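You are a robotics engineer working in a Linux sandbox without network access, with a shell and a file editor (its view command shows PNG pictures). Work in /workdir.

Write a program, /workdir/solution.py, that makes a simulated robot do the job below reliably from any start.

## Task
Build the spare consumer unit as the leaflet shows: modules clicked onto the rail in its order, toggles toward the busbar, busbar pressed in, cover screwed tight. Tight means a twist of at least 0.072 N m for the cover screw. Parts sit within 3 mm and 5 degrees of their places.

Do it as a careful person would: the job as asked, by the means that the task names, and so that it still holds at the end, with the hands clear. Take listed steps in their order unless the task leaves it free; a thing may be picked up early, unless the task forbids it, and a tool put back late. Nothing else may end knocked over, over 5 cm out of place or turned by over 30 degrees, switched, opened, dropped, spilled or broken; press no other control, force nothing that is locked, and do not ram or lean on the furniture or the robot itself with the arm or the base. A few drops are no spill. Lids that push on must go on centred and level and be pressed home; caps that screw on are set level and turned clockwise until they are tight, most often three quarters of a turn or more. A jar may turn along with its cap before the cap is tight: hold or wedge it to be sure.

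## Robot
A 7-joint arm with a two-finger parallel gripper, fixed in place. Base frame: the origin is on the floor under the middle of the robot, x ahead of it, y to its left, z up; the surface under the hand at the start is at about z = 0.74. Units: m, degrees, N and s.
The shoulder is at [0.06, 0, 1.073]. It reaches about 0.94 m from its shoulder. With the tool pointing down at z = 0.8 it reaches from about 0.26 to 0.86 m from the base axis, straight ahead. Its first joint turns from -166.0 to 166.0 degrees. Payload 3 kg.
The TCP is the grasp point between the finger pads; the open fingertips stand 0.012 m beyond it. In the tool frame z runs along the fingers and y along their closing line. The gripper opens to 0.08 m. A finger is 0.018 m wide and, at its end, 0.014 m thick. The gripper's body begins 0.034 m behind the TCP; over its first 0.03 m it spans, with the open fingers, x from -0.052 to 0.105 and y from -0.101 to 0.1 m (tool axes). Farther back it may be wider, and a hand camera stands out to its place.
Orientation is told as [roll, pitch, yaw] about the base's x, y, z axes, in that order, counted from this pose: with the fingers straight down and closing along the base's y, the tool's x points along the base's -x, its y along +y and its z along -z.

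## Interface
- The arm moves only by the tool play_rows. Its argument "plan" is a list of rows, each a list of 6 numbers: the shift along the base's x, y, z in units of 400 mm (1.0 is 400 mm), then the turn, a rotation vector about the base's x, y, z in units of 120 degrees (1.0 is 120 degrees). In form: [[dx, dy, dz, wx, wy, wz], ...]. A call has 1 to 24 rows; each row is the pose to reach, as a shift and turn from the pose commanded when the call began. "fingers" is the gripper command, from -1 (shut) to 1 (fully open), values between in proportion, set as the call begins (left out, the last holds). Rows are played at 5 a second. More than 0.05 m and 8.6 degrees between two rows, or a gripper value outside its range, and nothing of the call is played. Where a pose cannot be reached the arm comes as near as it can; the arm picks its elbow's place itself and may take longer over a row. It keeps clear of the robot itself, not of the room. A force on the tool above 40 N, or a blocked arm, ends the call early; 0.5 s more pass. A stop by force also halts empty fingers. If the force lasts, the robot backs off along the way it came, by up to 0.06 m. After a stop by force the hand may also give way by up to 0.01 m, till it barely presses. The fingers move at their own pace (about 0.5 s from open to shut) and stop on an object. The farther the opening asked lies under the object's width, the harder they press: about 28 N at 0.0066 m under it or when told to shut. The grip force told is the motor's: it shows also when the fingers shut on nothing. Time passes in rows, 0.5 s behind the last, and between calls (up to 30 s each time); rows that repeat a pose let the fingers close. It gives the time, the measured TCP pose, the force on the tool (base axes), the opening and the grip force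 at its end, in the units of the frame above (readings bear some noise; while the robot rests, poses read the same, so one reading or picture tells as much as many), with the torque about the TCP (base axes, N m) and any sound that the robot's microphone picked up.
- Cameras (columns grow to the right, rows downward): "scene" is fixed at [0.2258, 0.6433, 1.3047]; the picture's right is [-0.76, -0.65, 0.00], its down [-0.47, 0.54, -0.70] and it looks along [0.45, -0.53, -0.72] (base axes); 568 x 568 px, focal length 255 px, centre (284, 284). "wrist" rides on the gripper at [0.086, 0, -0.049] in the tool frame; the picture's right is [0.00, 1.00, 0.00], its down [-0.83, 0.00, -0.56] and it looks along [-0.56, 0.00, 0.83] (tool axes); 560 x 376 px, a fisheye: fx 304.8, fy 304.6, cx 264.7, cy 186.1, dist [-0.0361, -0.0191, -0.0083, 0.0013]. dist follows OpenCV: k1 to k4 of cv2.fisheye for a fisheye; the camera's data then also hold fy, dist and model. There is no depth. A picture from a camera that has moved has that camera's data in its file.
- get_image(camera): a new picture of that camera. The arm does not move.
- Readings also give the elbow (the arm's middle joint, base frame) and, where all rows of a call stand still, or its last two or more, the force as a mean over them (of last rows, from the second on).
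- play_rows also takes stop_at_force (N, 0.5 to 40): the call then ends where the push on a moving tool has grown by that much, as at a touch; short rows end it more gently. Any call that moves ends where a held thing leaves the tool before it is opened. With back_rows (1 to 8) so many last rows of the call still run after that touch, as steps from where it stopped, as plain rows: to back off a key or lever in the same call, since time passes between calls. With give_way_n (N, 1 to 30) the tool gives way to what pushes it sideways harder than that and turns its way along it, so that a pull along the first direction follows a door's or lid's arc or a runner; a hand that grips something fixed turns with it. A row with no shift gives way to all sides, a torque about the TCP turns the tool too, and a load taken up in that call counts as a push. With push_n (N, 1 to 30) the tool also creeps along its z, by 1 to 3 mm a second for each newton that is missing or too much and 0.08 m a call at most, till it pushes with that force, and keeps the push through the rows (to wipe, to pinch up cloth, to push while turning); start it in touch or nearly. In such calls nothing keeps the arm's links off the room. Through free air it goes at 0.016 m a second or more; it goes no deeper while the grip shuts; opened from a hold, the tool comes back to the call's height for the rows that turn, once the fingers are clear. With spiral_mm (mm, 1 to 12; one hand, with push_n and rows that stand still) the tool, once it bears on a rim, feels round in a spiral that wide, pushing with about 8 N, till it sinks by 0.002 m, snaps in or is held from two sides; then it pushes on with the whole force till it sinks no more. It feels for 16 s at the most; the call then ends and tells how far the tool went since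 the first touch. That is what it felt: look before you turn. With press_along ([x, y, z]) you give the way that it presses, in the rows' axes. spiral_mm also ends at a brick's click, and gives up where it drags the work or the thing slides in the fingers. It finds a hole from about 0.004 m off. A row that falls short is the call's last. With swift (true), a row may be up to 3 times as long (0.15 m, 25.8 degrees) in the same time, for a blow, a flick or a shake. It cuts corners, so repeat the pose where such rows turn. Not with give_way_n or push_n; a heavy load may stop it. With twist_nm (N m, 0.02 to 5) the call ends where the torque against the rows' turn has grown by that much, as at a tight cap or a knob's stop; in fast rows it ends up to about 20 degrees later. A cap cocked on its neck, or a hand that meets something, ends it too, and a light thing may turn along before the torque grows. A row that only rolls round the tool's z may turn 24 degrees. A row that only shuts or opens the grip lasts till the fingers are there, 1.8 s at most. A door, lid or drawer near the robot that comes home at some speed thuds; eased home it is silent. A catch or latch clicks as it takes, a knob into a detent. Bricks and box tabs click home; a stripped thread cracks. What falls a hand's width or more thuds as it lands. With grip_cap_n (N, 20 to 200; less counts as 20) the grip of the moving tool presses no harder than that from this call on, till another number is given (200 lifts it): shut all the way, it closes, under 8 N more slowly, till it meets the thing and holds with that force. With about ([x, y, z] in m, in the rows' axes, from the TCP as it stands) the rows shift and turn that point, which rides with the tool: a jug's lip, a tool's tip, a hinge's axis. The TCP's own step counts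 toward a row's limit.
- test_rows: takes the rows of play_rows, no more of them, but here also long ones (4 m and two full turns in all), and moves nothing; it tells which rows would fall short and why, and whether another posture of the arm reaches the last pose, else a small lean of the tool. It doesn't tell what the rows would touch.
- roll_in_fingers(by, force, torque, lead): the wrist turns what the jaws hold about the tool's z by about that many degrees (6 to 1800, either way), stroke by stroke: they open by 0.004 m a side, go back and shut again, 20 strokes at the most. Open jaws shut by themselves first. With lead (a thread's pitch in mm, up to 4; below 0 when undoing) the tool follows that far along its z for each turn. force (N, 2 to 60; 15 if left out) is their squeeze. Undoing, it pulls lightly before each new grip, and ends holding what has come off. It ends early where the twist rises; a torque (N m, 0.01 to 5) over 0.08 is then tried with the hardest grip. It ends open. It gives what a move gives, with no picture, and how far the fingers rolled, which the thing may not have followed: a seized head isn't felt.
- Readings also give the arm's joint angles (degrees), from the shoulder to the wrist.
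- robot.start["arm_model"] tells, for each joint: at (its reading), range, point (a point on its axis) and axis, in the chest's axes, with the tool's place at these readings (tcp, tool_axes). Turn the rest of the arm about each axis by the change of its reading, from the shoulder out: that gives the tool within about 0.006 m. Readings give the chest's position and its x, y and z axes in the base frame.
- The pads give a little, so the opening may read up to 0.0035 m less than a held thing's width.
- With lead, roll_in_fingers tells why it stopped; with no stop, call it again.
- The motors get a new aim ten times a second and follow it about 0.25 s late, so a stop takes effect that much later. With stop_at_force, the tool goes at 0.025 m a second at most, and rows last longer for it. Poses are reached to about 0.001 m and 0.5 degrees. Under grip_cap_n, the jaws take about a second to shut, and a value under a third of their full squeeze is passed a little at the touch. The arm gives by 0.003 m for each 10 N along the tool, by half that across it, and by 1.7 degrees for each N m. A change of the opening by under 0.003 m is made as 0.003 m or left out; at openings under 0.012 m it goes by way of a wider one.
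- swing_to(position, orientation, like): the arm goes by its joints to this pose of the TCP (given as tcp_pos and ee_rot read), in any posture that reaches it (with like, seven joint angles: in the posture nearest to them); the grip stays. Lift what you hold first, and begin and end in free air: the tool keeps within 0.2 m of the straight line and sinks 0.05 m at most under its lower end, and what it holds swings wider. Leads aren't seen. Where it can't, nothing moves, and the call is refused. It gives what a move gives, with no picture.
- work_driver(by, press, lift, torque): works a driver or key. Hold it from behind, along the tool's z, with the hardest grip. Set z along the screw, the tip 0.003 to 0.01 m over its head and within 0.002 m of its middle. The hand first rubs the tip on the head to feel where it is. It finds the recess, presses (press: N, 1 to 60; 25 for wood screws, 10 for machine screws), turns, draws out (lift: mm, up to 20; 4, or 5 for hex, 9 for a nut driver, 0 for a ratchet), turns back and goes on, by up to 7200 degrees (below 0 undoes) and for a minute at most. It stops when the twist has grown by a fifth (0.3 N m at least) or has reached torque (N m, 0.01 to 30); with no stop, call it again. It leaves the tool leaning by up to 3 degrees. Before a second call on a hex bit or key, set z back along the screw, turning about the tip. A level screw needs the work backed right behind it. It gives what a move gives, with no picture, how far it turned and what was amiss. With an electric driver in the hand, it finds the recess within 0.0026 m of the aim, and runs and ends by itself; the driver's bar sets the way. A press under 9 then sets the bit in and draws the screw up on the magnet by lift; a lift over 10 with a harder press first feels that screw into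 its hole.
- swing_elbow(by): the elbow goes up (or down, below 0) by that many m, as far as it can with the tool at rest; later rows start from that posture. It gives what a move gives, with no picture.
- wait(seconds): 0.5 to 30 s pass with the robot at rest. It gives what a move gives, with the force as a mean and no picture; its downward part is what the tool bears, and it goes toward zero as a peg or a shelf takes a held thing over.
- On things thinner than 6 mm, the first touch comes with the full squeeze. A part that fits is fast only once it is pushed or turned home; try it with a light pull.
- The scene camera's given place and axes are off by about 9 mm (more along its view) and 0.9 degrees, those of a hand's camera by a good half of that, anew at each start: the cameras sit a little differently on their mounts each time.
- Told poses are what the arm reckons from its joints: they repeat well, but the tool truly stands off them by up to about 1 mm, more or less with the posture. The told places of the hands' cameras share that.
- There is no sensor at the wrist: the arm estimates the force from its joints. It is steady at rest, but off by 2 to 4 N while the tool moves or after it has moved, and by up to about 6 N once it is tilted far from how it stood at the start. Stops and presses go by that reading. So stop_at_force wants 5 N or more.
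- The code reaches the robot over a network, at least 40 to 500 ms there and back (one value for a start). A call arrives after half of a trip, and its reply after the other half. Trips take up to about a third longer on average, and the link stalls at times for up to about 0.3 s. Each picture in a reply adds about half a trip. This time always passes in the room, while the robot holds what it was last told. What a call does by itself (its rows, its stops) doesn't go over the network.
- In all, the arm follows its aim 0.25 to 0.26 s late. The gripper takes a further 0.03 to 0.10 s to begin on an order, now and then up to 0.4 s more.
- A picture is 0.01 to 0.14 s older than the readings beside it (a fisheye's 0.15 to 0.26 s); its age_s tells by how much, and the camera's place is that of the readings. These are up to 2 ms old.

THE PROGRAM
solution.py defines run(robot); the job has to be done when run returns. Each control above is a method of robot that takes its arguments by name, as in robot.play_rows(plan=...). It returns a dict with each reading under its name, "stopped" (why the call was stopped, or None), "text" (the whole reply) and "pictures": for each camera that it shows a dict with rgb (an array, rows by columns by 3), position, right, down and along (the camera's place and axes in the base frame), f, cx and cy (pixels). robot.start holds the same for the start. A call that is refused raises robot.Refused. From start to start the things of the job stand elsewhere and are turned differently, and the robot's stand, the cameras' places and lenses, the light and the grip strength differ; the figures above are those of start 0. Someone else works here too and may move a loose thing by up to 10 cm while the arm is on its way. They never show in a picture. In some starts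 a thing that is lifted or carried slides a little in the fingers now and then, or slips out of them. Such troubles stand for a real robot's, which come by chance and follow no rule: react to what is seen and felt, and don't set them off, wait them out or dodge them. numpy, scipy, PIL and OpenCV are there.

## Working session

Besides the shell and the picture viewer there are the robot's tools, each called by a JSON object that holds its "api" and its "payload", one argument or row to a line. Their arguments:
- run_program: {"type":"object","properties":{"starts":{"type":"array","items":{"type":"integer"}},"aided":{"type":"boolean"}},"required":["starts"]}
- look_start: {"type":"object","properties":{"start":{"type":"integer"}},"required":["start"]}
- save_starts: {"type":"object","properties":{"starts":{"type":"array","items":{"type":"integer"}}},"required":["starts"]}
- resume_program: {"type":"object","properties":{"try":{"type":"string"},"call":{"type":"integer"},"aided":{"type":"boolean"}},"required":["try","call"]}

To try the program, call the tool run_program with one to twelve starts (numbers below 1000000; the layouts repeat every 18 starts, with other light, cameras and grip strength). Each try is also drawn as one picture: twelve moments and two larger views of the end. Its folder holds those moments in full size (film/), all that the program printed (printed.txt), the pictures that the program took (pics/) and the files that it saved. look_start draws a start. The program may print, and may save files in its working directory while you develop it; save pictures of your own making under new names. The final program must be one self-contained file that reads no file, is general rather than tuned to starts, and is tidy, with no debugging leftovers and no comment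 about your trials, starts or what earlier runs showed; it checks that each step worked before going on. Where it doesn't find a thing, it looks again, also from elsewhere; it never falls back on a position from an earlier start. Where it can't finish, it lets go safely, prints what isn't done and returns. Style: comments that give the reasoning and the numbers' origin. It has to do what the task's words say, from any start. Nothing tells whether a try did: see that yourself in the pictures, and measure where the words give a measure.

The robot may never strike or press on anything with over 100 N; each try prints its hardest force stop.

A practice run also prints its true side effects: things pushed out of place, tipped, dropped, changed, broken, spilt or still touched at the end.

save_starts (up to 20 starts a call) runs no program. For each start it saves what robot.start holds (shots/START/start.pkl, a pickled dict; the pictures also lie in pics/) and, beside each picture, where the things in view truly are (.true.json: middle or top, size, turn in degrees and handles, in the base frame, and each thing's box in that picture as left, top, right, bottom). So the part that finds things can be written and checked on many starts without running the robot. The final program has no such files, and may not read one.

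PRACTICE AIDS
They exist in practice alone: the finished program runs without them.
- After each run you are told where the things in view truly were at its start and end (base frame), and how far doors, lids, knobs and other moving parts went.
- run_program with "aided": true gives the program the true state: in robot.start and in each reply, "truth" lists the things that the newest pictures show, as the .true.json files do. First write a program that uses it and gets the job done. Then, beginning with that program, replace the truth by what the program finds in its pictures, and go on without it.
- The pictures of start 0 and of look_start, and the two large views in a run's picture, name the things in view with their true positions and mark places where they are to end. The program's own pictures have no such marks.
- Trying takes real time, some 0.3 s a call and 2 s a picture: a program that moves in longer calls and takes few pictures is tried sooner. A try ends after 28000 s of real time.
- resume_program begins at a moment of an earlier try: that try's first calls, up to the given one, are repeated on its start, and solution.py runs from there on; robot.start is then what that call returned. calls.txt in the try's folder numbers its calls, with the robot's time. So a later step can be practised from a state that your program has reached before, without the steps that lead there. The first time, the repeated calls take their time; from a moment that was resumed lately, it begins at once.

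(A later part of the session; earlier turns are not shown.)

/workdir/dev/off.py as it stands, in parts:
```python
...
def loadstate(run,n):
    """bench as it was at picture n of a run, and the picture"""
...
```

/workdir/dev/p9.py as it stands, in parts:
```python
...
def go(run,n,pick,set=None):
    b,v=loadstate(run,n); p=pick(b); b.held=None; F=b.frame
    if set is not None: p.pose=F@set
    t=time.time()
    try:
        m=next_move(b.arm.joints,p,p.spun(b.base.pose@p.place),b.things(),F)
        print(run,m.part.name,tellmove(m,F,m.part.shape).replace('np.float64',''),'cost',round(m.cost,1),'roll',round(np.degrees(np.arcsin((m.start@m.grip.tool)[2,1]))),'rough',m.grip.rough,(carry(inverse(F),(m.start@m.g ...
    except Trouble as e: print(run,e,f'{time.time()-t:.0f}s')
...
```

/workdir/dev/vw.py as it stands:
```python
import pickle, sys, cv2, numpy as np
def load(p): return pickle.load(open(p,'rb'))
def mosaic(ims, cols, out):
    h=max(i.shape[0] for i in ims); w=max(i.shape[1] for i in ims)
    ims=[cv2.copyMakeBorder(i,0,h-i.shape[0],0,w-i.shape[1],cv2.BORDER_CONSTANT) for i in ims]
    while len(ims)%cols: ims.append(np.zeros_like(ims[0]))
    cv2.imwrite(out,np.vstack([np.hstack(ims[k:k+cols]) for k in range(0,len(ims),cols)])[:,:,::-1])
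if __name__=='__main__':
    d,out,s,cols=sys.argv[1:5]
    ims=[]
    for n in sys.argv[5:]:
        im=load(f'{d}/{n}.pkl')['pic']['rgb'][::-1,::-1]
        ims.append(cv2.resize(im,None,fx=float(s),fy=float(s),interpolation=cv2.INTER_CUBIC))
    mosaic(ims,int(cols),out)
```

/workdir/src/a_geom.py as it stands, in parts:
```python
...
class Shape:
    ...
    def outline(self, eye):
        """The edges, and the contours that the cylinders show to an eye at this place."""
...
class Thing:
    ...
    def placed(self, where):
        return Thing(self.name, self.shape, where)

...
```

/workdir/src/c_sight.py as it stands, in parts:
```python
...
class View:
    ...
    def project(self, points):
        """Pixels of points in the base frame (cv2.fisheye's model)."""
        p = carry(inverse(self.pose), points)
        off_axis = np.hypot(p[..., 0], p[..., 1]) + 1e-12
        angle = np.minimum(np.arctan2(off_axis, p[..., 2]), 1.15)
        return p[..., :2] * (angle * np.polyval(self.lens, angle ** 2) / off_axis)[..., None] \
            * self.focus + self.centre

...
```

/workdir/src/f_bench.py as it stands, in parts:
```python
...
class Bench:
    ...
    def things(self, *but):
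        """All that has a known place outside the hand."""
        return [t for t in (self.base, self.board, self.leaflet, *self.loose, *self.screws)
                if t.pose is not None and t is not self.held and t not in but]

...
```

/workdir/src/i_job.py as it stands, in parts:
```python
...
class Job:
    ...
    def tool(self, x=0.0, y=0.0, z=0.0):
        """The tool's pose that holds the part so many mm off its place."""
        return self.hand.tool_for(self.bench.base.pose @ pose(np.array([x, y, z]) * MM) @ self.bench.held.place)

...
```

```bash
cd /workdir; export OMP_NUM_THREADS=1; cat dev/v2.py; cat dev/off.py; ls runs/036_start38 | head -20; cat runs/036_start38/printed.txt; sed -n 1,22p runs/036_start38/log.txt | cut -c1-200; sed -n 108,125p runs/036_start38/log.txt | cut -c1-200
```

```text
"""v2.py run:n:x,y,z ... crops round a board-frame point"""
from off import *
ims=[]
for a in sys.argv[1:]:
    run,ns,p=a.split(':'); p=np.array(p.split(','),float)*MM
    for n in ns.split(','):
        b,v=loadstate(run,int(n)); u=v.project(carry(b.frame,p)).astype(int)
        im=np.pad(v.raw,((50,50),(50,50),(0,0)))[u[1]:u[1]+100,u[0]:u[0]+100]
        im=np.ascontiguousarray(cv2.resize(im,(300,300),interpolation=cv2.INTER_CUBIC)[::-1,::-1]); cv2.putText(im,n,(4,18),0,.6,(0,255,0),2); ims.append(im)
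while len(ims)%5: ims.append(0*ims[0])
cv2.imwrite('/workdir/pics/a.png',np.vstack([np.hstack(ims[i:i+5]) for i in range(0,len(ims),5)])[:,:,::-1])
"""offline access to the library and to saved views"""
import glob, pickle, sys, time
exec(''.join(open(f).read() for f in sorted(glob.glob('/workdir/src/[a-z]_*.py'))))
from vw import mosaic
def loadv(path, mount=None):
    d = pickle.load(open(path, 'rb')); p = dict(d['pic']); p['rgb'] = cv2.imdecode(p['jpg'], 1)
    if mount is None: mount = Mount(); mount.error = d['mount']
    v = View(p, d['tool'], d['opening'], mount); v.d = d; v.raw = p['rgb']; return v
def draw(v, things, sc=1.5, others=(), crop=None, color=(255,0,255)):
    im = cv2.resize(v.raw, None, fx=sc, fy=sc, interpolation=cv2.INTER_CUBIC); U=[]
    for t in things:
        if t.pose is None: continue
        uv = v.outline(t, [o for o in (*others,*things) if o is not t and o.pose is not None])[1]; U.append(uv)
        for u in (uv+.5)*sc-.5: cv2.circle(im,(int(u[0]*16),int(u[1]*16)),9,color,-1,cv2.LINE_AA,4)
    if crop and U and len(U:=np.vstack(U)):
        a=np.maximum(U.min(0)-crop,0)*sc; b=(U.max(0)+crop)*sc; im=im[int(a[1]):int(b[1]),int(a[0]):int(b[0])]
    return np.ascontiguousarray(im[::-1, ::-1])

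def loadrun(k, first=-17, last=None):
    fs = sorted(glob.glob(f'/workdir/data/{k}/v*.pkl'))
    d = pickle.load(open(fs[-1], 'rb')); m = Mount(); m.error = d['mount']
    return [loadv(f, m) for f in fs[first:last]], d['base']

def setwhite(views, B):
    base = Thing('base', BASE, B); w = []
    for v in views:
        px, pa = v.faces(base, ()); w.append(v.sample(v.rgb, v.project(px[pa == 'white'])))
    w = np.vstack(w); w = w[w.max(1) < 248]
    views[0].mount.white = np.median(w / w[:, 1:2], 0) * np.percentile(w[:, 1], 80)
def tell(t, B):
    if t.pose is None: return 'none'
    l = inverse(B) @ t.pose; m = carry(l, t.shape.middle) * 1000
    return f"({m[0]:.1f},{m[1]:.1f},{m[2]:.1f}) up{np.round(l[2,:3],2).tolist()} yaw{bearing(l[:3,0] if abs(l[2,0])<.7 else l[:3,1]):.0f}"

S={n:module_shape(*a) for n,a in dict(red=(1,'red','black'),green=(1,'green','black'),blue=(1,'blue','black'),yellow=(1,'yellow','black'),main=(2,'white','red'),safety=(2,'grey','black'),blank=(1,'black',None)).items()}
S.update(cover=COVER,driver=DRIVER,busbar=BUSBAR,base=BASE,board=BOARD,leaflet=LEAFLET,screw=SCREW)
def loadworld(k):
    views,B=loadrun(k,-17,None); th,e,w=pickle.load(open(f'/workdir/data/things{k}.pkl','rb'))
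    views[0].mount.error=e; views[0].mount.white=w
    return views,[Thing(n,S[n],p) for n,p in th],th[0][1]
def joints(k): return Joints(pickle.load(open(f'/workdir/shots/{k}/start.pkl','rb')))
def tellmove(m,B,shape):
    if m is None: return None
    def one(p):
        t=inverse(B)@p@m.grip.tool
        return f"{tell(Thing('',shape,p),B)} tool yaw {wrap(tool_yaw(t)):.0f} pitch {np.degrees(np.arcsin(t[2,0])):.0f}"
    return f"{one(m.start)} -> {one(m.goal)} w{m.grip.width*1000:.0f} {'FINAL' if m.final else ''}"

class FakeArm:
    def __init__(s,k=0):
        s.robot=type('R',(),{})(); s.robot.start=pickle.load(open(f'/workdir/shots/{k}/start.pkl','rb'))
        s.joints=Joints(s.robot.start); s.pose=s.aim=read_pose(s.robot.start); s.opening=.08; s.reply=s.robot.start
def loadstate(run,n):
    """bench as it was at picture n of a run, and the picture"""
    k=int(run.split('start')[1])%18
    d=pickle.load(open(f'/workdir/runs/{run}/v{n:03d}.pkl','rb'))
    b=Bench(FakeArm(k)); b.mount.error=d['mount']; b.mount.white=d['white']; b.base.pose=d['base']; b.board.pose=d.get('board',d['base']); b.leaflet.pose=d['leaflet']
    for t,(nm,p,m) in zip(b.loose+b.screws,d['things']): t.pose,t.mounted=p,m
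    b.in_hand=d['in_hand']; b.arm.pose=b.arm.aim=d['tool']; b.arm.opening=d['opening']
    if d['held'] is not None: b.held=(b.loose+b.screws)[d['held']]
    return b,loadv(f'/workdir/runs/{run}/v{n:03d}.pkl',b.mount)
calls.txt
film
film.png
log.txt
pics
printed.txt
solution.py
v001.pkl
v002.pkl
v003.pkl
v004.pkl
v005.pkl
v006.pkl
v007.pkl
v008.pkl
v009.pkl
v010.pkl
v011.pkl
v012.pkl
v013.pkl
clock 1352 cpu 215 heard {'snap': 9, 'pop': 0}
Gave up: the busbar can't be brought into a good grip.
Not done: busbar not mounted, cover not mounted, cover screw not mounted, cover screw not mounted.
[66s v19] find cover 0.8 (9.8,-288.1,25.7) up[-0.0, -0.0, 1.0] yaw-0.0
[66s v19] find screwdriver 0.38 (-115.3,-295.5,11.8) up[0.0, 1.0, 0.05] yaw179.7
[66s v19] find green breaker 0.4 (-114.5,294.9,37.7) up[0.0, -0.0, 1.0] yaw-0.1
[66s v19] find red breaker 0.58 (15.1,189.9,37.7) up[0.0, -0.0, 1.0] yaw0.0
[66s v19] find blue breaker 0.58 (-114.8,195.2,37.7) up[0.0, 0.0, 1.0] yaw-0.3
[66s v19] find blue breaker 0.37 (-114.8,384.9,37.7) up[-0.0, -0.0, 1.0] yaw-0.1
[66s v19] find yellow breaker 0.56 (-114.7,245.0,37.7) up[0.0, -0.0, 1.0] yaw-0.1
[66s v19] find yellow breaker 0.43 (15.2,389.7,37.6) up[-0.0, 0.0, 1.0] yaw0.1
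[66s v19] find main switch 0.67 (15.2,259.8,37.6) up[0.0, -0.0, 1.0] yaw0.1
[66s v19] find safety switch 0.46 (15.1,329.9,37.6) up[0.0, 0.0, 1.0] yaw0.6
[66s v19] find blank module 0.44 (-114.6,340.0,34.0) up[0.0, -0.0, 1.0] yaw-0.2
[66s v19] find busbar 0.43 (-202.5,276.6,1.3) up[-0.7, 0.01, 0.72] yaw0.1
[98s v20]   screw 1 0.89 (-165.6,-301.4,3.7) up[-0.0, 0.99, 0.16] yaw9.5
[103s v21]   screw 2 0.9 (-165.6,-301.2,3.7) up[-0.0, 0.99, 0.16] yaw10.5
[106s v22]   screw 1 0.86 (103.6,-72.1,-8.3) up[-0.0, 0.99, 0.16] yaw32.3
[110s v23]   screw 2 0.84 (103.4,-71.8,-8.3) up[-0.0, 0.99, 0.16] yaw29.7
[117s v25]   screw 1 0.83 (100.8,-71.7,-1.7) up[-0.0, 0.76, 0.65] yaw14.0
[120s v26]   screw 2 0.88 (103.6,-71.4,-8.3) up[-0.0, 0.99, 0.16] yaw29.1
[120s v26] move cover screw (103.6,-71.4,-8.3) up[-0.0, 0.99, 0.16] yaw29.1 (108.8,-70.4,3.7) y-0 p-4 -> (-150.0,-120.0,5.8) up[0.21, 0.96, 0.17] yaw90.1 (-148.6,-117.6,18.6) y60 p-15 w19 cost 11.2 
[129s v27]   feel False (108.5,-70.3,8.4) y-1 p-4 F [ 0.4 -2.6  2.6]
[133s v27]   feel True (109.2,-70.3,2.3) y-0 p-4 F [ 0.  -1.2  2.5]
[136s v27]   lowered (103.6,-71.4,-9.2) up[-0.0, 0.99, 0.16] yaw29.1 (109.0,-70.6,2.6) y-1 p-4
[397s v55]   feel False (-114.5,387.0,58.3) y90 p0 F [ 1.  -0.6  1. ]
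[400s v55]   lowered (-114.8,385.2,37.6) up[0.0, 0.0, 1.0] yaw-0.0 (-114.7,386.7,57.9) y90 p0
[401s v56]   sighting 0.59 [-1.2  0.5  0.5] [0.4 1.3 0.8]
[403s v56] take True w 0.0448
[405s v56]     ! heard: thud / stopped in row 9: the held thing left the tool; the commanded pose is now the measured one F [1.3 1.1 0.7] w 0.0 q [48.1, 31.1, 38.6, 109.5, -25.7, 48.1, -34.6]
[405s v56] move TROUBLE stopped in row 9: the held thing left the tool; the commanded pose is now the measured one
[405s v56] travel TROUBLE stopped in row 9: the held thing left the tool; the commanded pose is now the measured one
[405s v56] mount_module TROUBLE stopped in row 9: the held thing left the tool; the commanded pose is now the measured one
[421s v60] gone ['busbar']
[421s v60] find blue breaker 0.66 (-83.5,287.1,37.6) up[0.0, 0.0, 1.0] yaw0.2
[421s v60] find busbar 0.25 (-199.1,276.6,2.2) up[-1.0, -0.01, -0.07] yaw-90.1
[421s v60] freed
[430s v61] move blue breaker (-83.5,287.1,37.6) up[0.0, 0.0, 1.0] yaw0.2 (-83.5,289.1,58.4) y90 p-0 -> (-0.2,36.6,44.2) up[-0.0, -0.0, 1.0] yaw-0.0 (-0.2,38.6,64.9) y90 p0 w45 cost 0.0 FINAL
[434s v62]   measure blue breaker 2 0.54 (-83.6,287.4,37.7) up[0.0, 0.0, 1.0] yaw0.2
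[438s v62]   feel False (-83.6,289.2,58.2) y90 p-0 F [0.6 0.6 2.9]
[441s v62]   lowered (-83.6,287.4,37.7) up[0.0, 0.0, 1.0] yaw0.2 (-83.6,289.8,58.6) y90 p-0
[442s v63]   sighting 0.66 [-0.2  0.6  0.4] [ 0.2  0.8 -0.6]
[443s v63] take True w 0.0448
```

```bash
cd /workdir; cat src/f_bench.py
```

```text
# ---------------------------------------------------------------------------- the bench

# The leaflet's row from right to left, which is also the order of its steps: name, units
# of width, and the paints of nose and toggle.
ROW = [("main switch", 2, "white", "red"), ("safety switch", 2, "grey", "black"),
       ("green breaker", 1, "green", "black"), ("red breaker", 1, "red", "black"),
       *[("blue breaker", 1, "blue", "black")] * 2, *[("yellow breaker", 1, "yellow", "black")] * 2,
       ("blank module", 1, "black", None)]

# Views that cover the board and the bench beside it, from sides that see between the
# modules: x and y of the target, distance, heading and dip.
SURVEY = [(-0.08, -0.36, 0.3, 0, 80), (-0.1, -0.18, 0.3, 0, 85), (-0.12, 0, 0.28, 0, 85),
          (-0.1, 0.16, 0.28, 0, 85), (-0.04, 0.3, 0.3, 0, 80), (-0.02, 0.38, 0.3, 40, 70),
          (0.03, 0.27, 0.27, 90, 65), (-0.16, 0.05, 0.25, 90, 70), (-0.16, -0.2, 0.25, -70, 70),
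          (0.1, -0.3, 0.25, -70, 80), (0.16, -0.07, 0.35, 0, 50)]


class Bench:
    """What is known of the things on the bench, and the looking that finds it out."""

    def __init__(self, arm):
        self.arm, self.mount = arm, Mount()
        picture = arm.robot.start["pictures"]["wrist"]
        self.camera = inverse(arm.pose) @ View(picture, arm.pose, arm.opening, self.mount).told
        self.base, self.board = Thing("base", BASE), Thing("board", BOARD)
        self.leaflet = Thing("leaflet", LEAFLET)
        self.modules, edge = [], -5.5 * PITCH
        for name, units, nose, toggle in ROW:
            shape = module_shape(units, nose, toggle)
            self.modules.append(Part(name, shape, shift(0, edge + units * PITCH / 2, SEAT), module_grips(shape)))
            edge += units * PITCH
        self.busbar = Part("busbar", BUSBAR, shift(-0.0355, PITCH / 2, 0.0418), busbar_grips(), spins=(0, 180))
        self.cover = Part("cover", COVER, shift(z=POST_TOP - 0.0337), cover_grips())
        # A screw is let go with its tip 5 mm into the cover.
        self.screws = [Part("cover screw", SCREW, shift(0, side * POST_Y, PLATE + 0.013), screw_grips(), range(0, 360, 15))
                       for side in BOTH]
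        self.driver = Part("screwdriver", DRIVER, pose(CORNER + 0.012 * Y) @ turn(X, -57), driver_grips(), (0, 180))
        # Large and coloured things first: each that is found rules out guesses for the rest.
        self.loose = [self.cover, self.driver, *self.modules[2:8], *self.modules[:2], self.modules[8], self.busbar]
        self.held, self.in_hand = None, None

    def things(self, *but):
        """All that has a known place outside the hand."""
        return [t for t in (self.base, self.board, self.leaflet, *self.loose, *self.screws)
                if t.pose is not None and t is not self.held and t not in but]

    @property
    def frame(self):
        return self.board.pose if self.board.pose is not None else self.base.pose

    @property
    def heading(self):
        return bearing(self.frame[:3, 0])

    @property
    def grounds(self):
        """What a screw may lie on, besides the bench."""
        return [self.board] + [self.cover] * self.cover.mounted

    def at(self, x=0.0, y=0.0, z=0.0):
        """A point of the board frame."""
        return carry(self.frame, (x, y, z))

    def cloud(self):
        """Points on all that rides on the tool."""
        load = [carry(self.in_hand, self.held.shape.skin[::2])] if self.held else []
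        return np.vstack([HAND, fingers(self.arm.opening), *load])

    def travel(self, goal, spare=0.0):
        """Goes to a pose by the lowest route that is clear and within reach. Low, because
        a thing that slips from the fingers should not fall far."""
        arm = self.arm
        if self.frame is None:
            return arm.move(*arm.route(goal, 0), step=0.045)
        relief, cloud = Relief(self.things(), self.frame), self.cloud()
        # What has not been found yet may stand as high as a module on its end.
        lowest = 0.12 if any(part.pose is None for part in self.loose) else 0.06
        # Only a goal near the gap in the last joint's range may be reached from either side.
        ways = (False, True)[:1 + (abs(arm.joints.roll_for(goal) - arm.joints.limits[6].mean()) > 150)]
        if abs(arm.reply["joint angles"][2]) > 50:  # the elbow has swung out
            arm.lift_elbow()
        heights = self.frame[2, 3] + lowest + np.array([0, 3, 6, 9, 13, 18, 25]) / 100
        for drawn_in, other_way, height in itertools.product((False, True), ways, heights):
            route = arm.route(goal, height, other_way, drawn_in)
            across = [route[0]] + [m for a, b in zip(route, route[1:-1]) for m in arm.line(a, b, 0.02)]
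            if relief.clearance(across, cloud, 8).min() > 0.012 + spare and arm.reaches(route):
                return arm.move(*route, step=0.03 if self.held else 0.045)
        raise NoWay("the arm has no clear way there")

    def snap(self):
        picture = self.arm.listen(self.arm.robot.get_image(camera="wrist"))["pictures"]["wrist"]
        return View(picture, self.arm.pose, self.arm.opening, self.mount)

    def tool_to_see(self, target, distance, yaw, dip):
        """The tool's pose from which the camera looks at the target along a heading,
        dipped by so many degrees under the horizontal."""
        own_dip = np.degrees(np.arcsin(self.camera[2, 2]))
        tool = tool_pose((0, 0, 0), yaw, dip - own_dip)
        camera = tool @ self.camera
        return pose(target - distance * camera[:3, 2] - camera[:3, 3]) @ tool

    def look(self, target, distance, yaw, dip, unhidden=False):
        """A picture from as near to the asked side as the arm has room and reaches with ease,
        and if so asked, from where nothing hides the target."""
        wishes = sorted(itertools.product((0, -15, 15, -30, 30, -50, 50, -75, 75, -110, 110, -145, 145),
                                          (0, -8, -16, -24, -32), (0, 30, 70)),
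                        key=lambda w: abs(w[0]) + 2 * abs(w[1]) + w[2])
        tools = np.array([self.tool_to_see(target, distance + far * MM, yaw + a, max(40, dip + b))
                          for a, b, far in wishes])
        if self.frame is None:
            ease = self.arm.joints.solve(tools)[1]
        else:
            relief = Relief(self.things(), self.frame)
            ease = np.where(relief.clearance(tools, self.cloud(), 15) > 0.015,
                            arm_ease(self.arm.joints, relief, tools), -1)
        if unhidden:
            sight = Relief(self.things(*self.screws), self.frame).clearance(
                tools @ self.camera, np.outer(np.arange(0.02, distance - 0.012, 0.003), Z), 4)
            ease = np.where(sight > 0, ease, np.minimum(ease, 2))
        for _ in range(4):
            best = np.argmax(np.minimum(ease, 10))
            if ease[best] < 2:
                break
            try:
                self.travel(tools[best])
                return self.snap()
            except NoWay:
                ease[[abs(a - wishes[best][0]) < 25 for a, _, _ in wishes]] = -1
        raise NoWay("the arm has no room to look")

    def find_board(self):
        """Looks down from high up, first where the hand stands and then further round."""
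        ahead = bearing(self.arm.pose[:3, 3])
        for swing in (0, 35, -35, -70, 70, -105, 105):
            azimuth = np.clip(ahead + swing, -120, 120)
            base = find_base(self.look(carry(turn(Z, azimuth), (0.6, 0, 0.75)), 0.42, azimuth, 72))
            if base:
                self.base.pose = base.pose
                return
        raise Trouble("the unit's base is nowhere to be seen")

    def calibrate(self):
        """The base is fixed, so views of it from all round tell both where it is and how
        the camera sits: turning the hand shows the offset across the tool, tilting it the
        offset along the tool. Each view differs little enough from the last to be matched."""
        sightings = []
        for yaw, dip, distance in ((0, 80, 0.27), (0, 48, 0.24), (45, 66, 0.24), (90, 56, 0.22),
                                   (100, 88, 0.24), (150, 80, 0.25), (-60, 60, 0.24)):
            view = self.look(self.at(z=0.02), distance, self.heading + yaw, dip)
            # First the base alone is laid into the new picture; its edges found there
            # are then within the joint fit's reach.
            seen = self.base.placed(self.frame)
            slide(seen, [view], (), grid(0.012, 0.001, *view.pose[:3, :2].T))
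            fit([seen], [view], reaches=(5, 4, 3, 2, 1.5))
            sightings.append((view, inverse(view.pose) @ seen.pose))
            self._solve_mount(sightings)
        views = [view for view, _ in sightings]
        if fit([self.base], views, reaches=(2, 1.5, 1.5), give=LEVEL, mount=self.mount) < 0.5:
            raise Trouble("the pictures of the base don't agree")
        # The base's lit faces tell how the camera renders white.
        whites = np.vstack([view.sample(view.rgb, view.project(points[paints == "white"]))
                            for view in views for points, paints in [view.faces(self.base, ())]])
        whites = whites[whites.max(1) < 248]
        self.mount.white = np.median(whites / whites[:, 1:2], 0) * np.percentile(whites[:, 1], 80)
        return views

    def _solve_mount(self, sightings):
        corners = np.array(list(itertools.product(*zip(BASE.low, BASE.high))))

        def misses(x):
            self.mount.error = x[:6]
            self.base.pose = pose(x[6:9]) @ turn(Z, x[9])
            apart = [carry(view.pose @ seen, corners) - carry(self.frame, corners) for view, seen in sightings]
            return np.r_[np.ravel(apart) / MM, x[:6] / MOUNT_SPREAD]

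        start = np.r_[self.mount.error, self.frame[:3, 3], self.heading]
        misses(least_squares(misses, start, loss="soft_l1", x_scale="jac").x)

    def survey(self):
        return [self.look(self.at(x, y), distance, self.heading + yaw, dip) for x, y, distance, yaw, dip in SURVEY]

    def get_to_know(self):
        """Finds the board, calibrates the camera and finds all that lies about."""
        self.board.pose = None
        self.find_board()
        close = self.calibrate()
        self.board.pose = self.base.pose
        views = self.survey()
        # The long board fixes the heading better than the base alone can.
        fit([self.base, self.board], close + views, reaches=(5, 4, 3, 2, 1.5, 1.5), give=LEVEL, mount=self.mount)
        self.leaflet.pose = find_leaflet(views, self.things(self.leaflet), self.frame)[1]
        self.seek(views, (-0.28, 0.2, -0.52, 0.52))
        self.seek_screws(views + close, (-0.24, 0.16, -0.52, 0.52), self.screws)

    def align(self, view):
        """The base slides when it is pushed with 12 N, and the arm's reckoning is off by up to
        1 mm with its posture. So each part is aimed at the unit as its last picture shows it."""
        shown = self.cover if self.cover.mounted else self.base
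        others = self.things(shown) + ([self.held.placed(view.tool @ self.in_hand)] if self.held else [])
        for reach in (0, 0.015, 0.11):
            trial = shown.placed(shown.pose)
            slide(trial, [view], others, grid(reach, max(MM, reach / 50)))
            if fit([trial], [view], others, (4, 3, 2, 1.5), RESTING) > 0.5:
                break
        else:
            raise Trouble("the unit isn't where it was")
        moved = trial.pose @ inverse(shown.pose)
        for thing in self.things():
            if thing is self.base or getattr(thing, "mounted", False):
                thing.pose = moved @ thing.pose

    def close_ups(self, point):
        return CloseUps(point, self.grounds, self.things(*self.grounds, *self.screws))

    def examine(self, point):
        """Looks from near at a point where a screw may lie: (merit, pose, views). Two views
        will do for one that clearly lies or stands; which way up a leaning one is takes more."""
        close, merit, where, views = self.close_ups(point), 0.0, None, []
        for yaw, dip in ((0, 82), (75, 62), (-75, 62), (130, 70)):
            with contextlib.suppress(NoWay):
                view = self.look(close.point, 0.14, bearing(point) + yaw, dip, unhidden=True)
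                if close.add(view):
                    views.append(view)
                    merit, where = close.screw()
                    plain = abs(where[2, 2] - SCREW.rests[0][2, 2]) < 0.01 or abs(where[2, 2]) > 0.999
                    if merit < min(0.6, 0.25 + 0.15 * len(views)) or len(views) > 1 and merit > 0.75 and plain:
                        break
        return merit, where, views

    def seek_screws(self, views, area, screws):
        """Tries to find, by what these views show, those of the screws that have no known place."""
        for speck in find_specks(views, self.things(), Relief(self.grounds, self.frame), area):
            missing = [screw for screw in screws if screw.pose is None]
            if missing and all(np.linalg.norm(s.middle - speck) > 0.015 for s in self.screws if s.pose is not None):
                merit, where, _ = self.examine(speck)
                if merit > missing[0].least_merit:
                    missing[0].pose = where

    def measure(self, part, views):
        """Measures a part anew that is about where it was; tells whether it is there."""
        if part.shape is SCREW:
            close = self.close_ups(part.middle)
            if not [close.add(view) for view in views][-1]:
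                return True
            # The newest picture was taken in the posture that is to grip, and shares its error.
            merit, where = close.polish(close.screw()[1], (0, 1), first=-1)
            there = merit > 0.45
        else:
            trial = part.placed(part.pose)
            there, where = measure(trial, views, self.things(part), self.frame) > part.least_merit, trial.pose
        if there:
            part.pose = min(part.spun(where), key=lambda m: gap(m, part.pose)[1])
        return there

    def seek(self, views, area):
        """Tries to find in these views whatever has no known place."""
        plan = Plan(views, self.frame, area, 0.003)
        for part in self.loose:
            if part.pose is None:
                merit, where = find(part, plan, self.things())
                if merit > part.least_merit:
                    # The cover is to go on the way round that it lies.
                    backward = part is self.cover and where[:3, 0] @ self.frame[:3, 0] < 0
                    part.pose = where @ turn(Z, 180 * backward)

    def review(self, views, but=()):
        """Checks the loose things that the views show well; gives those that are gone."""
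        gone = []
        for part in self.loose:
            if part.pose is None or part.mounted or part is self.held or part in but:
                continue
            others = self.things(part)
            points = carry(part.pose, part.shape.skin[::3])
            if max(view.sees(points, others).mean() for view in views) > 0.7:
                trial = part.placed(part.pose)
                if measure(trial, views, others, self.frame) < part.least_merit:
                    gone.append(part)
                elif gap(trial.pose, part.pose)[0] > 2 * MM:
                    part.pose = trial.pose
        return gone

    def search(self, part, last_seen):
        """Looks for a part that isn't where it was: round that spot first, then everywhere."""
        part.pose = None
        x, y, _ = carry(inverse(self.frame), last_seen)
        for attempt in range(3):
            if attempt == 0:
                area = (x - 0.17, x + 0.17, y - 0.17, y + 0.17)
                views = [self.look(self.at(x + dx, y + dy), 0.28, self.heading + yaw, 78) for dx, dy, yaw in
                         ((-0.05, 0, 0), (0, -0.06, -60), (0.04, 0, 0), (0, 0.06, 70))]
            else:
                area = (-0.26, 0.3, -0.61, 0.61)
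                views = self.survey() + [self.look(self.at(dx, 0.48 * side), 0.3, self.heading + 50 * side * attempt, 70)
                                         for side in BOTH for dx in (-0.12, 0.08)]
            for other in self.review(views):
                other.pose = None
            self.seek(views, area)
            if part.shape is SCREW:
                self.seek_screws(views, area, [part])
            if part.pose is not None:
                return
        raise Trouble(f"the {part.name} is nowhere to be seen")

    def locate(self, part):
        """Makes sure of a part and its neighbours in fresh views, which it gives."""
        sought = []
        for _ in range(4):
            if part.pose is None:
                self.search(part, self.at())
            views = [self.look(part.middle, 0.23, bearing(part.middle), 72)]
            gone = self.review(views, sought)
            if part.shape is SCREW and not gone:
                merit, where, views = self.examine(part.middle)
                if merit > part.least_merit:
                    part.pose = where
                else:
                    gone = [part]
            if not gone:
                return views
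            sought += gone
            for missed in gone:
                if missed.pose is not None:
                    self.search(missed, missed.middle)
        raise Trouble(f"the things round the {part.name} are unclear")
```

```bash
cd /workdir; export OMP_NUM_THREADS=1; cat > dev/v3.py <<'E'
"""v3.py run:n1,n2:name size  crops round a thing with its outline"""
from off import *
ims=[]; R=int(sys.argv[1])
for a in sys.argv[2:]:
    run,ns,name=a.split(':')
    for n in ns.split(','):
        b,v=loadstate(run,int(n)); t=[t for t in b.loose+b.screws if t.name.startswith(name)][0]
        if t is b.held: t=t.placed(v.tool@b.in_hand)
        if t.pose is None: continue
        u=v.project(t.middle).astype(int); sc=200/R
        im=cv2.resize(v.raw,None,fx=sc,fy=sc,interpolation=cv2.INTER_CUBIC)
        for p in (v.outline(t,[o for o in b.things() if o.name!=t.name])[1]+.5)*sc-.5: cv2.circle(im,(int(p[0]*16),int(p[1]*16)),12,(255,0,255),-1,cv2.LINE_AA,4)
        u=(np.clip(u,0,(560,376))*sc).astype(int)
        im=np.pad(im,((200,200),(200,200),(0,0)))[u[1]:u[1]+400,u[0]:u[0]+400]
        im=np.ascontiguousarray(im[::-1,::-1]); cv2.putText(im,n,(4,18),0,.6,(0,255,0),2); ims.append(im)
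while len(ims)%4: ims.append(0*ims[0])
cv2.imwrite('/workdir/pics/a.png',np.vstack([np.hstack(ims[i:i+4]) for i in range(0,len(ims),4)])[:,:,::-1])
E
./o v3.py 110 036_start38:61,111,112,113,114,115,135,136:busbar; cat shots/2/pics/*scene*.true.json | python3 -c "
import json,sys
d=json.load(sys.stdin); 
for t in (d if isinstance(d,list) else d.get('things',d)): 
    if 'bus' in str(t): print(t)"
```

```text
{'name': 'busbar', 'centre': [0.013, 0.546, 0.753], 'size': [0.14, 0.009, 0.026], 'yaw': -45.0, 'tilt': 144, 'foot_top_z': [0.74, 0.767], 'box': [300, 245, 336, 256]}
```

View /workdir/pics/a.png

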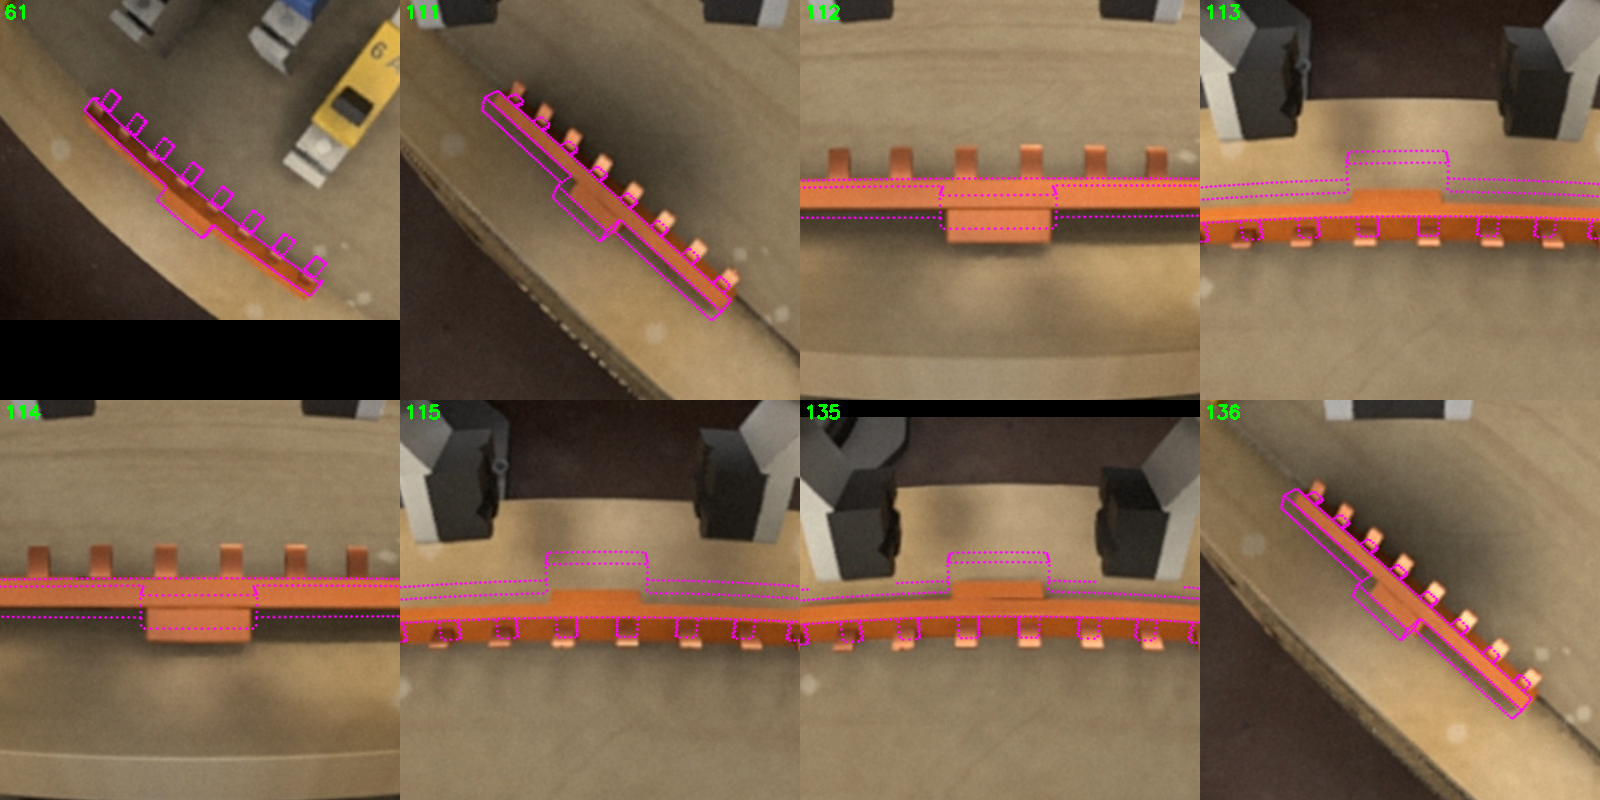

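```bash
cd /workdir; export OMP_NUM_THREADS=1; python3 - <<'E'
import json,glob
for k in range(18):
    for f in glob.glob(f'shots/{k}/pics/*scene*.true.json'):
        d=json.load(open(f))
        for t in (d if isinstance(d,list) else d.get('things',d)):
            if 'bus' in str(t): print(k,t['centre'],t['yaw'],t.get('tilt'),t.get('foot_top_z'))
E
for r in 57 60; do echo == $r; grep -n "find busbar" runs/036_start$r/log.txt | cut -c1-140; grep -v "^ \|^<\|^$" runs/036_start$r/log.txt | grep -v "sighting\|  measure" | sed 's/np.float64//g' | sed -n '/DONE mount_module blank/,$p' | cut -c1-250 | head -42; done
```

```text
0 [0.449, 0.183, 0.756] -6.0 90 [0.752, 0.761]
1 [0.315, 0.393, 0.756] 17.0 90 [0.752, 0.761]
2 [0.013, 0.546, 0.753] -45.0 144 [0.74, 0.767]
3 [0.435, 0.29, 0.756] 66.0 90 [0.752, 0.761]
4 [0.171, 0.432, 0.756] 20.0 90 [0.752, 0.761]
5 [0.424, 0.13, 0.756] 121.0 90 [0.752, 0.761]
6 [0.543, -0.138, 0.756] 66.0 90 [0.752, 0.761]
7 [0.322, 0.354, 0.756] 25.0 90 [0.752, 0.761]
8 [0.171, 0.451, 0.753] 118.0 71 [0.737, 0.769]
9 [0.304, 0.416, 0.756] -40.0 90 [0.752, 0.761]
10 [0.439, 0.307, 0.756] -62.0 90 [0.752, 0.761]
11 [0.314, 0.309, 0.754] -14.0 102 [0.738, 0.77]
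12 [0.46, 0.289, 0.756] -111.0 90 [0.752, 0.761]
13 [0.317, 0.458, 0.768] -45.0 0 [0.755, 0.781]
14 [0.145, 0.456, 0.756] 46.0 90 [0.752, 0.761]
15 [0.139, 0.497, 0.756] 158.0 90 [0.752, 0.761]
16 [0.159, 0.424, 0.756] 106.0 90 [0.752, 0.761]
17 [0.358, 0.435, 0.756] 144.0 90 [0.752, 0.761]
== 57
12:[95s v21] find busbar 0.63 (-162.8,89.8,4.2) up[-1.0, -0.0, 0.0] yaw65.7
[819s v83] DONE mount_module blank module catches 9
[823s v84] move busbar (-162.8,89.8,4.2) up[-1.0, -0.0, 0.0] yaw65.7 (-162.8,89.8,13.0) y66 p0 -> (-140.0,240.0,4.2) up[-1.0, -0.0, 0.0] yaw120.0 (-140.0,240.0,13.0) y120 p0 w26 cost 15.8 
[834s v85]   feel False (-162.9,90.3,17.3) y66 p0 F [ 0.3 -0.9  1.1]
[838s v85]   feel True (-162.8,90.4,12.0) y66 p0 F [ 0.1 -1.2  0.3]
[842s v85]   lowered (-162.6,90.5,3.9) up[-1.0, 0.0, 0.0] yaw65.7 (-161.9,90.3,13.1) y66 p0
[845s v86] take True w 0.0253
[849s v87] inspect 0.77 slid 0.8 [0. 0. 0.] [0. 0. 0.]
[856s v87]   feel True (-150.5,233.0,3.2) up[-1.0, -0.0, -0.0] yaw120.1 F [-0.6 -2.4  0.3]
[864s v88] next_move TROUBLE there is no way to take the busbar
[864s v88] mount_busbar TROUBLE there is no way to take the busbar
[896s v88] freed
[899s v89] next_move TROUBLE there is no way to take the busbar
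[899s v89] mount_busbar TROUBLE there is no way to take the busbar
[931s v89] freed
[934s v90] next_move TROUBLE there is no way to take the busbar
[934s v90] mount_busbar TROUBLE there is no way to take the busbar
[966s v90] freed
[968s v91] next_move TROUBLE there is no way to take the busbar
[968s v91] mount_busbar TROUBLE there is no way to take the busbar
[1001s v91] freed
[1003s v92] next_move TROUBLE there is no way to take the busbar
[1003s v92] mount_busbar TROUBLE there is no way to take the busbar
[1036s v92] freed
[1038s v93] next_move TROUBLE there is no way to take the busbar
[1038s v93] mount_busbar TROUBLE there is no way to take the busbar
[1038s v93] Traceback (most recent call last):
[1071s v93] freed
== 60
12:[81s v19] find busbar 0.66 (-116.5,85.8,4.2) up[-1.0, -0.0, 0.0] yaw111.4
[655s v68] DONE mount_module blank module catches 9
[659s v69] move busbar (-116.5,85.8,4.2) up[-1.0, -0.0, 0.0] yaw111.4 (-139.3,131.8,15.9) y111 p30 -> (-140.0,240.0,4.2) up[-1.0, -0.0, 0.0] yaw120.0 (-169.5,282.0,15.9) y120 p30 w17 cost 23.8 
[672s v70]   feel False (-139.1,131.4,21.5) y111 p30 F [-1.  -0.4  0. ]
[677s v70]   feel True (-138.6,132.4,14.6) y111 p30 F [-1.3 -0.4 -0.5]
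[680s v70]   lowered (-116.0,86.3,3.7) up[-1.0, -0.0, 0.0] yaw111.4 (-139.8,132.4,15.4) y111 p30
[682s v70] take TROUBLE the fingers missed the busbar
[682s v70] mount_busbar TROUBLE the fingers missed the busbar
[687s v70] freed
[692s v71] move busbar (-118.8,83.8,4.2) up[-1.0, 0.0, 0.0] yaw112.4 (-135.6,112.7,15.9) y112 p30 -> (-140.0,240.0,4.2) up[-1.0, -0.0, 0.0] yaw120.0 (-160.5,266.5,15.9) y120 p30 w17 cost 23.9 
[704s v72]   feel False (-136.4,112.7,21.0) y112 p30 F [ 0.3  0.6 -0.3]
[709s v72]   feel True (-135.8,113.9,14.5) y112 p30 F [-0.2 -0.6  0.7]
[713s v72]   lowered (-119.0,84.1,3.6) up[-1.0, -0.0, 0.0] yaw112.4 (-135.6,113.3,15.6) y113 p30
[714s v72] take TROUBLE the fingers missed the busbar
[714s v72] mount_busbar TROUBLE the fingers missed the busbar
[720s v72] freed
[724s v73] move busbar (-120.6,81.5,4.2) up[-1.0, 0.0, 0.0] yaw113.4 (-145.1,126.7,15.9) y113 p30 -> (-140.0,240.0,4.2) up[-1.0, -0.0, 0.0] yaw120.0 (-169.5,282.0,15.9) y120 p30 w17 cost 25.8 
[737s v74]   feel False (-145.7,127.1,21.1) y114 p30 F [-1.  -1.4 -0.3]
[742s v74]   feel True (-144.6,127.4,14.6) y113 p30 F [-2.1 -1.4  0.6]
[746s v74]   lowered (-120.9,81.9,3.7) up[-1.0, 0.0, 0.0] yaw113.4 (-145.1,127.5,15.7) y114 p30
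[747s v74] take TROUBLE the fingers missed the busbar
[747s v74] mount_busbar TROUBLE the fingers missed the busbar
[752s v74] freed
[757s v75] move busbar (-122.7,78.7,4.2) up[-1.0, 0.0, 0.0] yaw115.9 (-141.3,106.6,15.9) y116 p30 -> (-140.0,240.0,4.2) up[-1.0, -0.0, 0.0] yaw120.0 (-160.5,266.5,15.9) y120 p30 w17 cost 25.9 
[770s v76]   feel False (-141.8,107.0,20.7) y116 p30 F [-2.  -0.3  0.4]
[775s v76]   feel True (-141.6,107.4,14.6) y116 p30 F [-0.9  0.3  0. ]
[779s v76]   lowered (-123.2,79.3,3.7) up[-1.0, 0.0, 0.0] yaw115.9 (-141.5,107.3,15.0) y116 p30
[780s v76] take TROUBLE the fingers missed the busbar
[780s v76] mount_busbar TROUBLE the fingers missed the busbar
[786s v76] freed
[790s v77] move busbar (-125.3,76.1,4.2) up[-1.0, 0.0, 0.0] yaw116.9 (-152.5,119.7,15.9) y117 p30 -> (-140.0,240.0,4.2) up[-1.0, -0.0, 0.0] yaw120.0 (-169.5,282.0,15.9) y120 p30 w17 cost 25.8 
[804s v78]   feel False (-153.1,120.1,20.0) y117 p30 F [-0.6  0.1 -0.9]
[806s v78]   feel False (-152.0,120.4,14.7) y117 p30 F [-1.6 -0.9  4.3]
[809s v78]   lowered (-125.6,76.4,4.2) up[-1.0, 0.0, 0.0] yaw116.9 (-152.7,119.7,15.5) y117 p30
[811s v78] take TROUBLE the fingers missed the busbar
[811s v78] mount_busbar TROUBLE the fingers missed the busbar
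[816s v78] freed
[821s v79] move busbar (-127.7,73.2,4.2) up[-1.0, 0.0, 0.0] yaw117.4 (-115.8,79.4,13.0) y27 p-0 -> (-140.0,240.0,4.2) up[-1.0, 0.0, 0.0] yaw-120.0 (-151.6,246.7,13.0) y150 p0 w28 cost 13.8 
[831s v80]   feel False (-115.0,79.8,17.5) y28 p-0 F [-1.1 -0.1 -1.1]
[836s v80]   feel True (-115.5,80.0,11.7) y28 p0 F [-0.9 -0.4 -0.5]
[839s v80]   lowered (-127.4,73.5,3.6) up[-1.0, 0.0, 0.0] yaw117.5 (-115.2,79.9,12.7) y27 p0
[843s v81] take True w 0.0272
[850s v82] inspect 0.78 slid 1.0 [-0.  0. -0.] [0. 0. 0.]
```

```bash
cd /workdir; sed -n 1,215p src/d_find.py
```

```text
# ---------------------------------------------------------------------------- finding things

def blobs(mask, smallest):
    count, labels, stats, _ = cv2.connectedComponentsWithStats(np.uint8(mask))
    return [np.argwhere(labels == k)[:, ::-1] for k in range(1, count) if stats[k, 4] >= smallest]


def find_base(view):
    """The unit's base in one picture, or None. Its green and its blue terminal strip lie
    108 mm apart, which makes a guess of each such pair; the edges then decide."""
    board_top = 0.74 - BENCH  # the task gives the bench's height roughly
    spots = {paint: [view.on_level(b, board_top + 0.014).mean(0) for b in blobs(view.paints[paint] > 127, 25)]
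             for paint in ("green", "blue")}
    best, best_share = None, 0.45
    for green, blue in itertools.product(spots["green"], spots["blue"]):
        if abs(np.linalg.norm(green - blue) - 0.108) > 0.025:
            continue
        for skew in (0, -5, 5):
            base = Thing("base", BASE, pose((*(green + blue)[:2] / 2, board_top))
                         @ turn(Z, bearing(green - blue) - 90 + skew) @ shift(x=-0.056))
            slide(base, [view], (), grid(0.021, 0.0015))
            share = fit([base], [view], reaches=(5, 4, 3, 2, 1.5), give=LEVEL)
            if share > best_share and view.sees(carry(base.pose, BASE.edges)).mean() > 0.6:
                best, best_share = base, share
    return best


def colour_match(thing, views, others):
    """How well the pictures show the thing's paints. Each paint counts alike, so that a
    small toggle of the wrong colour spoils the match."""
    found = {}
    for view in views:
        points, paints = view.faces(thing, others)
        for paint in set(paints) & set(view.paints):
            pixels = view.project(points[paints == paint])
            found.setdefault(paint, []).extend(view.paint(paint, pixels))
    means = [np.mean(values) for values in found.values()]
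    return float(np.exp(np.log(np.add(means, 0.01)).mean())) if means else 0.0


def best_views(thing, views, others, count):
    """The views that show the most of the thing, from nearest."""
    def worth(view):
        seen = view.sees(carry(thing.pose, thing.shape.skin[::5]), others).mean()
        return seen ** 2 / np.linalg.norm(view.pose[:3, 3] - thing.middle) ** 2
    return sorted(views, key=worth, reverse=True)[:count]


def lowered(shape, rotation):
    """The shape, turned so, as it rests on level ground with its middle over the origin."""
    x, y, _ = carry(rotation, shape.middle)
    return shift(-x, -y, -carry(rotation, shape.edges)[:, 2].min()) @ rotation


def ground_under(point, frame):
    """The height of the board or of the bench at a point, in the board frame."""
    local = carry(inverse(frame), point)
    return np.where((local[..., :2] > BOARD.low[:2]).all(-1) & (local[..., :2] < BOARD.high[:2]).all(-1), 0.0, BENCH)


def level_cells(area, cell):
    return np.stack(np.meshgrid(np.arange(*area[:2], cell), np.arange(*area[2:], cell), [0.0], indexing="ij"), -1)[:, :, 0]


class Plan:
    """The pictures thrown onto level planes over a part of the board frame. On the plane
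    of a thing's top face all of them agree about its paint; elsewhere they smear."""

    def __init__(self, views, frame, area, cell, hiders=()):
        self.views, self.frame, self.cell, self.hiders = views, frame, cell, hiders
        self.cells = level_cells(area, cell)
        self.cells[..., 2] = ground_under(carry(frame, self.cells), frame)
        self.sights = {}

    def level(self, paint, height):
        if height not in self.sights:
            points = carry(self.frame, self.cells.reshape(-1, 3) + height * Z)
            self.sights[height] = []
            for view in self.views:
                steepness = unit(view.pose[:3, 3] - points)[:, 2]
                seen = np.flatnonzero(view.sees(points, self.hiders))
                self.sights[height].append((view, np.int32(seen), np.float32(view.project(points[seen])),
                                            np.float16(steepness[seen] ** 4)))
        total, weights = np.zeros((2, self.cells[..., 0].size), np.float32)
        for view, seen, pixels, weight in self.sights[height]:
            total[seen] += weight * view.paint(paint, pixels)
            weights[seen] += weight
        return (total / (weights + 0.05)).reshape(self.cells.shape[:2])

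    def guesses(self, shape, rest, taken, count):
        """The likeliest poses for a shape that rests so: where its top faces are filled
        with their paints and the rim around them is not."""
        spots = grid(shape.radius + 3 * self.cell, self.cell)
        size = int(np.sqrt(len(spots)))
        eye = Z * 20.0  # far enough for the rays to be parallel
        rays = unit(spots - eye)
        depth = shape.depth(carry(inverse(rest), eye), rays @ rest[:3, :3])
        tops = eye + rays * (np.minimum(depth, 21)[:, None] + 0.05 * MM)
        paints = shape.paint_at(carry(inverse(rest), tops))
        heights = np.round(tops[:, 2] / (4 * self.cell)) * 4 * self.cell
        layers = []
        for paint, height in sorted(set(zip(paints, heights))):
            face = np.float32((paints == paint) & (heights == height)).reshape(size, size)
            if paint in self.views[0].paints and face.sum() > 3:
                rim = cv2.dilate(face, np.ones((5, 5))) * (paints != paint).reshape(size, size)
                layers.append(((face / face.sum() - 0.7 * rim / max(rim.sum(), 1)), np.sqrt(face.sum()),
                               self.level(paint, height)))
        yaws = np.arange(0, 360, 10)
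        merit = np.zeros((len(yaws), *self.cells.shape[:2]), np.float32)
        for k, yaw in enumerate(yaws):
            spin = cv2.getRotationMatrix2D((size // 2, size // 2), float(yaw), 1)
            for kernel, weight, level in layers:
                merit[k] += weight * cv2.filter2D(level, -1, cv2.warpAffine(kernel, spin, (size, size)),
                                                  borderType=cv2.BORDER_CONSTANT)
        merit /= sum(weight for _, weight, _ in layers)
        merit[:, taken] = -1
        found = []
        for _ in range(count):
            k, i, j = np.unravel_index(merit.argmax(), merit.shape)
            found.append((merit[k, i, j], self.frame @ pose(self.cells[i, j]) @ turn(Z, yaws[k]) @ rest))
            near = np.linalg.norm(self.cells - self.cells[i, j], axis=2) < 0.6 * shape.radius
            merit[(np.abs(wrap(yaws - yaws[k])) <= 40)[:, None, None] & near] = -1
        return found


def soak(thing, views, others):
    """Moves a thing until its faces lie within the patches of their paints. That is
    coarser than fitting edges, but draws it in from much further off."""
    probes = np.diag([0.0005] * 3 + [0.01] * 3)
    for _ in range(2):
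        parts = []
        for view in views:
            points, paints = view.faces(thing, others)
            parts += [(view, view.distances(paint), carry(inverse(thing.pose), points[paints == paint][::3]))
                      for paint in set(paints) & set(view.paints)]
        if not parts:
            return

        def misses(step):
            where = nudged(thing.pose, step, thing.middle)
            return np.concatenate([v.sample(far, v.project(carry(where, p))) for v, far, p in parts])

        for _ in range(6):
            miss = misses(np.zeros(6))
            slope = np.stack([misses(p) - misses(-p) for p in probes], 1) / 2
            weighted = slope.T / (1 + miss / 3)
            step = np.linalg.solve(weighted @ slope + 0.05 * np.eye(6), -weighted @ miss)
            thing.pose = nudged(thing.pose, 1.5 * probes @ step, thing.middle)


def measure(thing, views, others, frame):
    """Fits a thing that is about in place. It is taken to lie flat on the ground unless
    another pose fits clearly better. Gives a merit: 0.3 to 0.8 for a true fit."""
    views = best_views(thing, views, others, 5)
    reaches = (6, 4, 3, 2, 1.5)
    if thing.shape.round:
        thing.pose = unrolled(thing.pose)
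    local = inverse(frame) @ thing.pose
    spot = pose((*carry(local, thing.shape.middle)[:2], ground_under(thing.middle, frame)))

    def weigh(trial, give):
        share = fit([trial], views, others, reaches, give)
        points = carry(trial.pose, trial.shape.skin)
        sunk = carry(inverse(frame), points)[:, 2] - ground_under(points, frame) < -3 * MM
        return share * colour_match(trial, views, others) * (sunk.mean() < 0.02)

    merit = weigh(thing, FREE if len(views) > 1 else RESTING)  # one view doesn't tell the distance
    for rotation in thing.shape.rests:
        spin = local[:3, :3] @ rotation[:3, :3].T
        if spin[2, 2] > 0.94:
            flat = thing.placed(frame @ spot @ turn(Z, bearing(spin[:, 0])) @ lowered(thing.shape, rotation))
            flat_merit = weigh(flat, RESTING)
            points = carry(flat.pose, flat.shape.skin)
            nothing_to_lean_on = np.ptp(ground_under(points, frame)) == 0 and all(
                o.distance(points[points[:, 2] > points[:, 2].min() + 2 * MM]).min() > 1.5 * MM
                for o in others if np.linalg.norm(o.middle - flat.middle) < o.shape.radius + flat.shape.radius)
            if flat_merit > (0.6 if nothing_to_lean_on else 0.9) * merit:
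                thing.pose, merit = flat.pose, flat_merit
    return merit


def overlap(thing, others):
    """Whether a thing would reach more than about 3 mm into any of the others."""
    def enters(a, b):
        core = a.shape.skin[::3] - 2 * MM * a.shape.normals[::3]
        return b.distance(carry(a.pose, core)).min() < -1.5 * MM

    return any(np.linalg.norm(o.middle - thing.middle) < o.shape.radius + thing.shape.radius
               and (enters(thing, o) or enters(o, thing)) for o in others)


def find(thing, plan, others):
    """The best fit of a thing among a plan's guesses: (merit, pose)."""
    taken = Relief(others, plan.frame).under(plan.cells) > 20 * MM
    guesses = [g for rotation in thing.shape.rests
               for g in plan.guesses(thing.shape, lowered(thing.shape, rotation), taken, 8)]
    guesses = [thing.placed(where) for _, where in sorted(guesses, key=lambda g: -g[0])]
    raised = [o for o in others if o.shape is not BOARD]
    guesses = list(itertools.islice((g for g in guesses if not overlap(g, raised)), 6))
    fits = [(0.0, None)]

    def weigh(guess):
        merit = measure(guess, plan.views, others, plan.frame)
        fits.append((merit * (not overlap(guess, others)), guess.pose))

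    for guess in guesses:
        guess = guess.placed(guess.pose)
        slide(guess, best_views(guess, plan.views, others, 4), others, grid(0.008, 0.001))
        weigh(guess)
    if max(merit for merit, _ in fits) < 0.4:  # it may lean on something
        for guess, roll in itertools.product(guesses[:3], (0, -45, 45, -90, 90)):
            length = guess.pose[:3, np.argmax(thing.shape.high - thing.shape.low)]
            guess = guess.placed(nudged(guess.pose, np.r_[0, 0, 0, np.radians(roll) * length], guess.middle))
            soak(guess, best_views(guess, plan.views, others, 5), others)
            weigh(guess)
```

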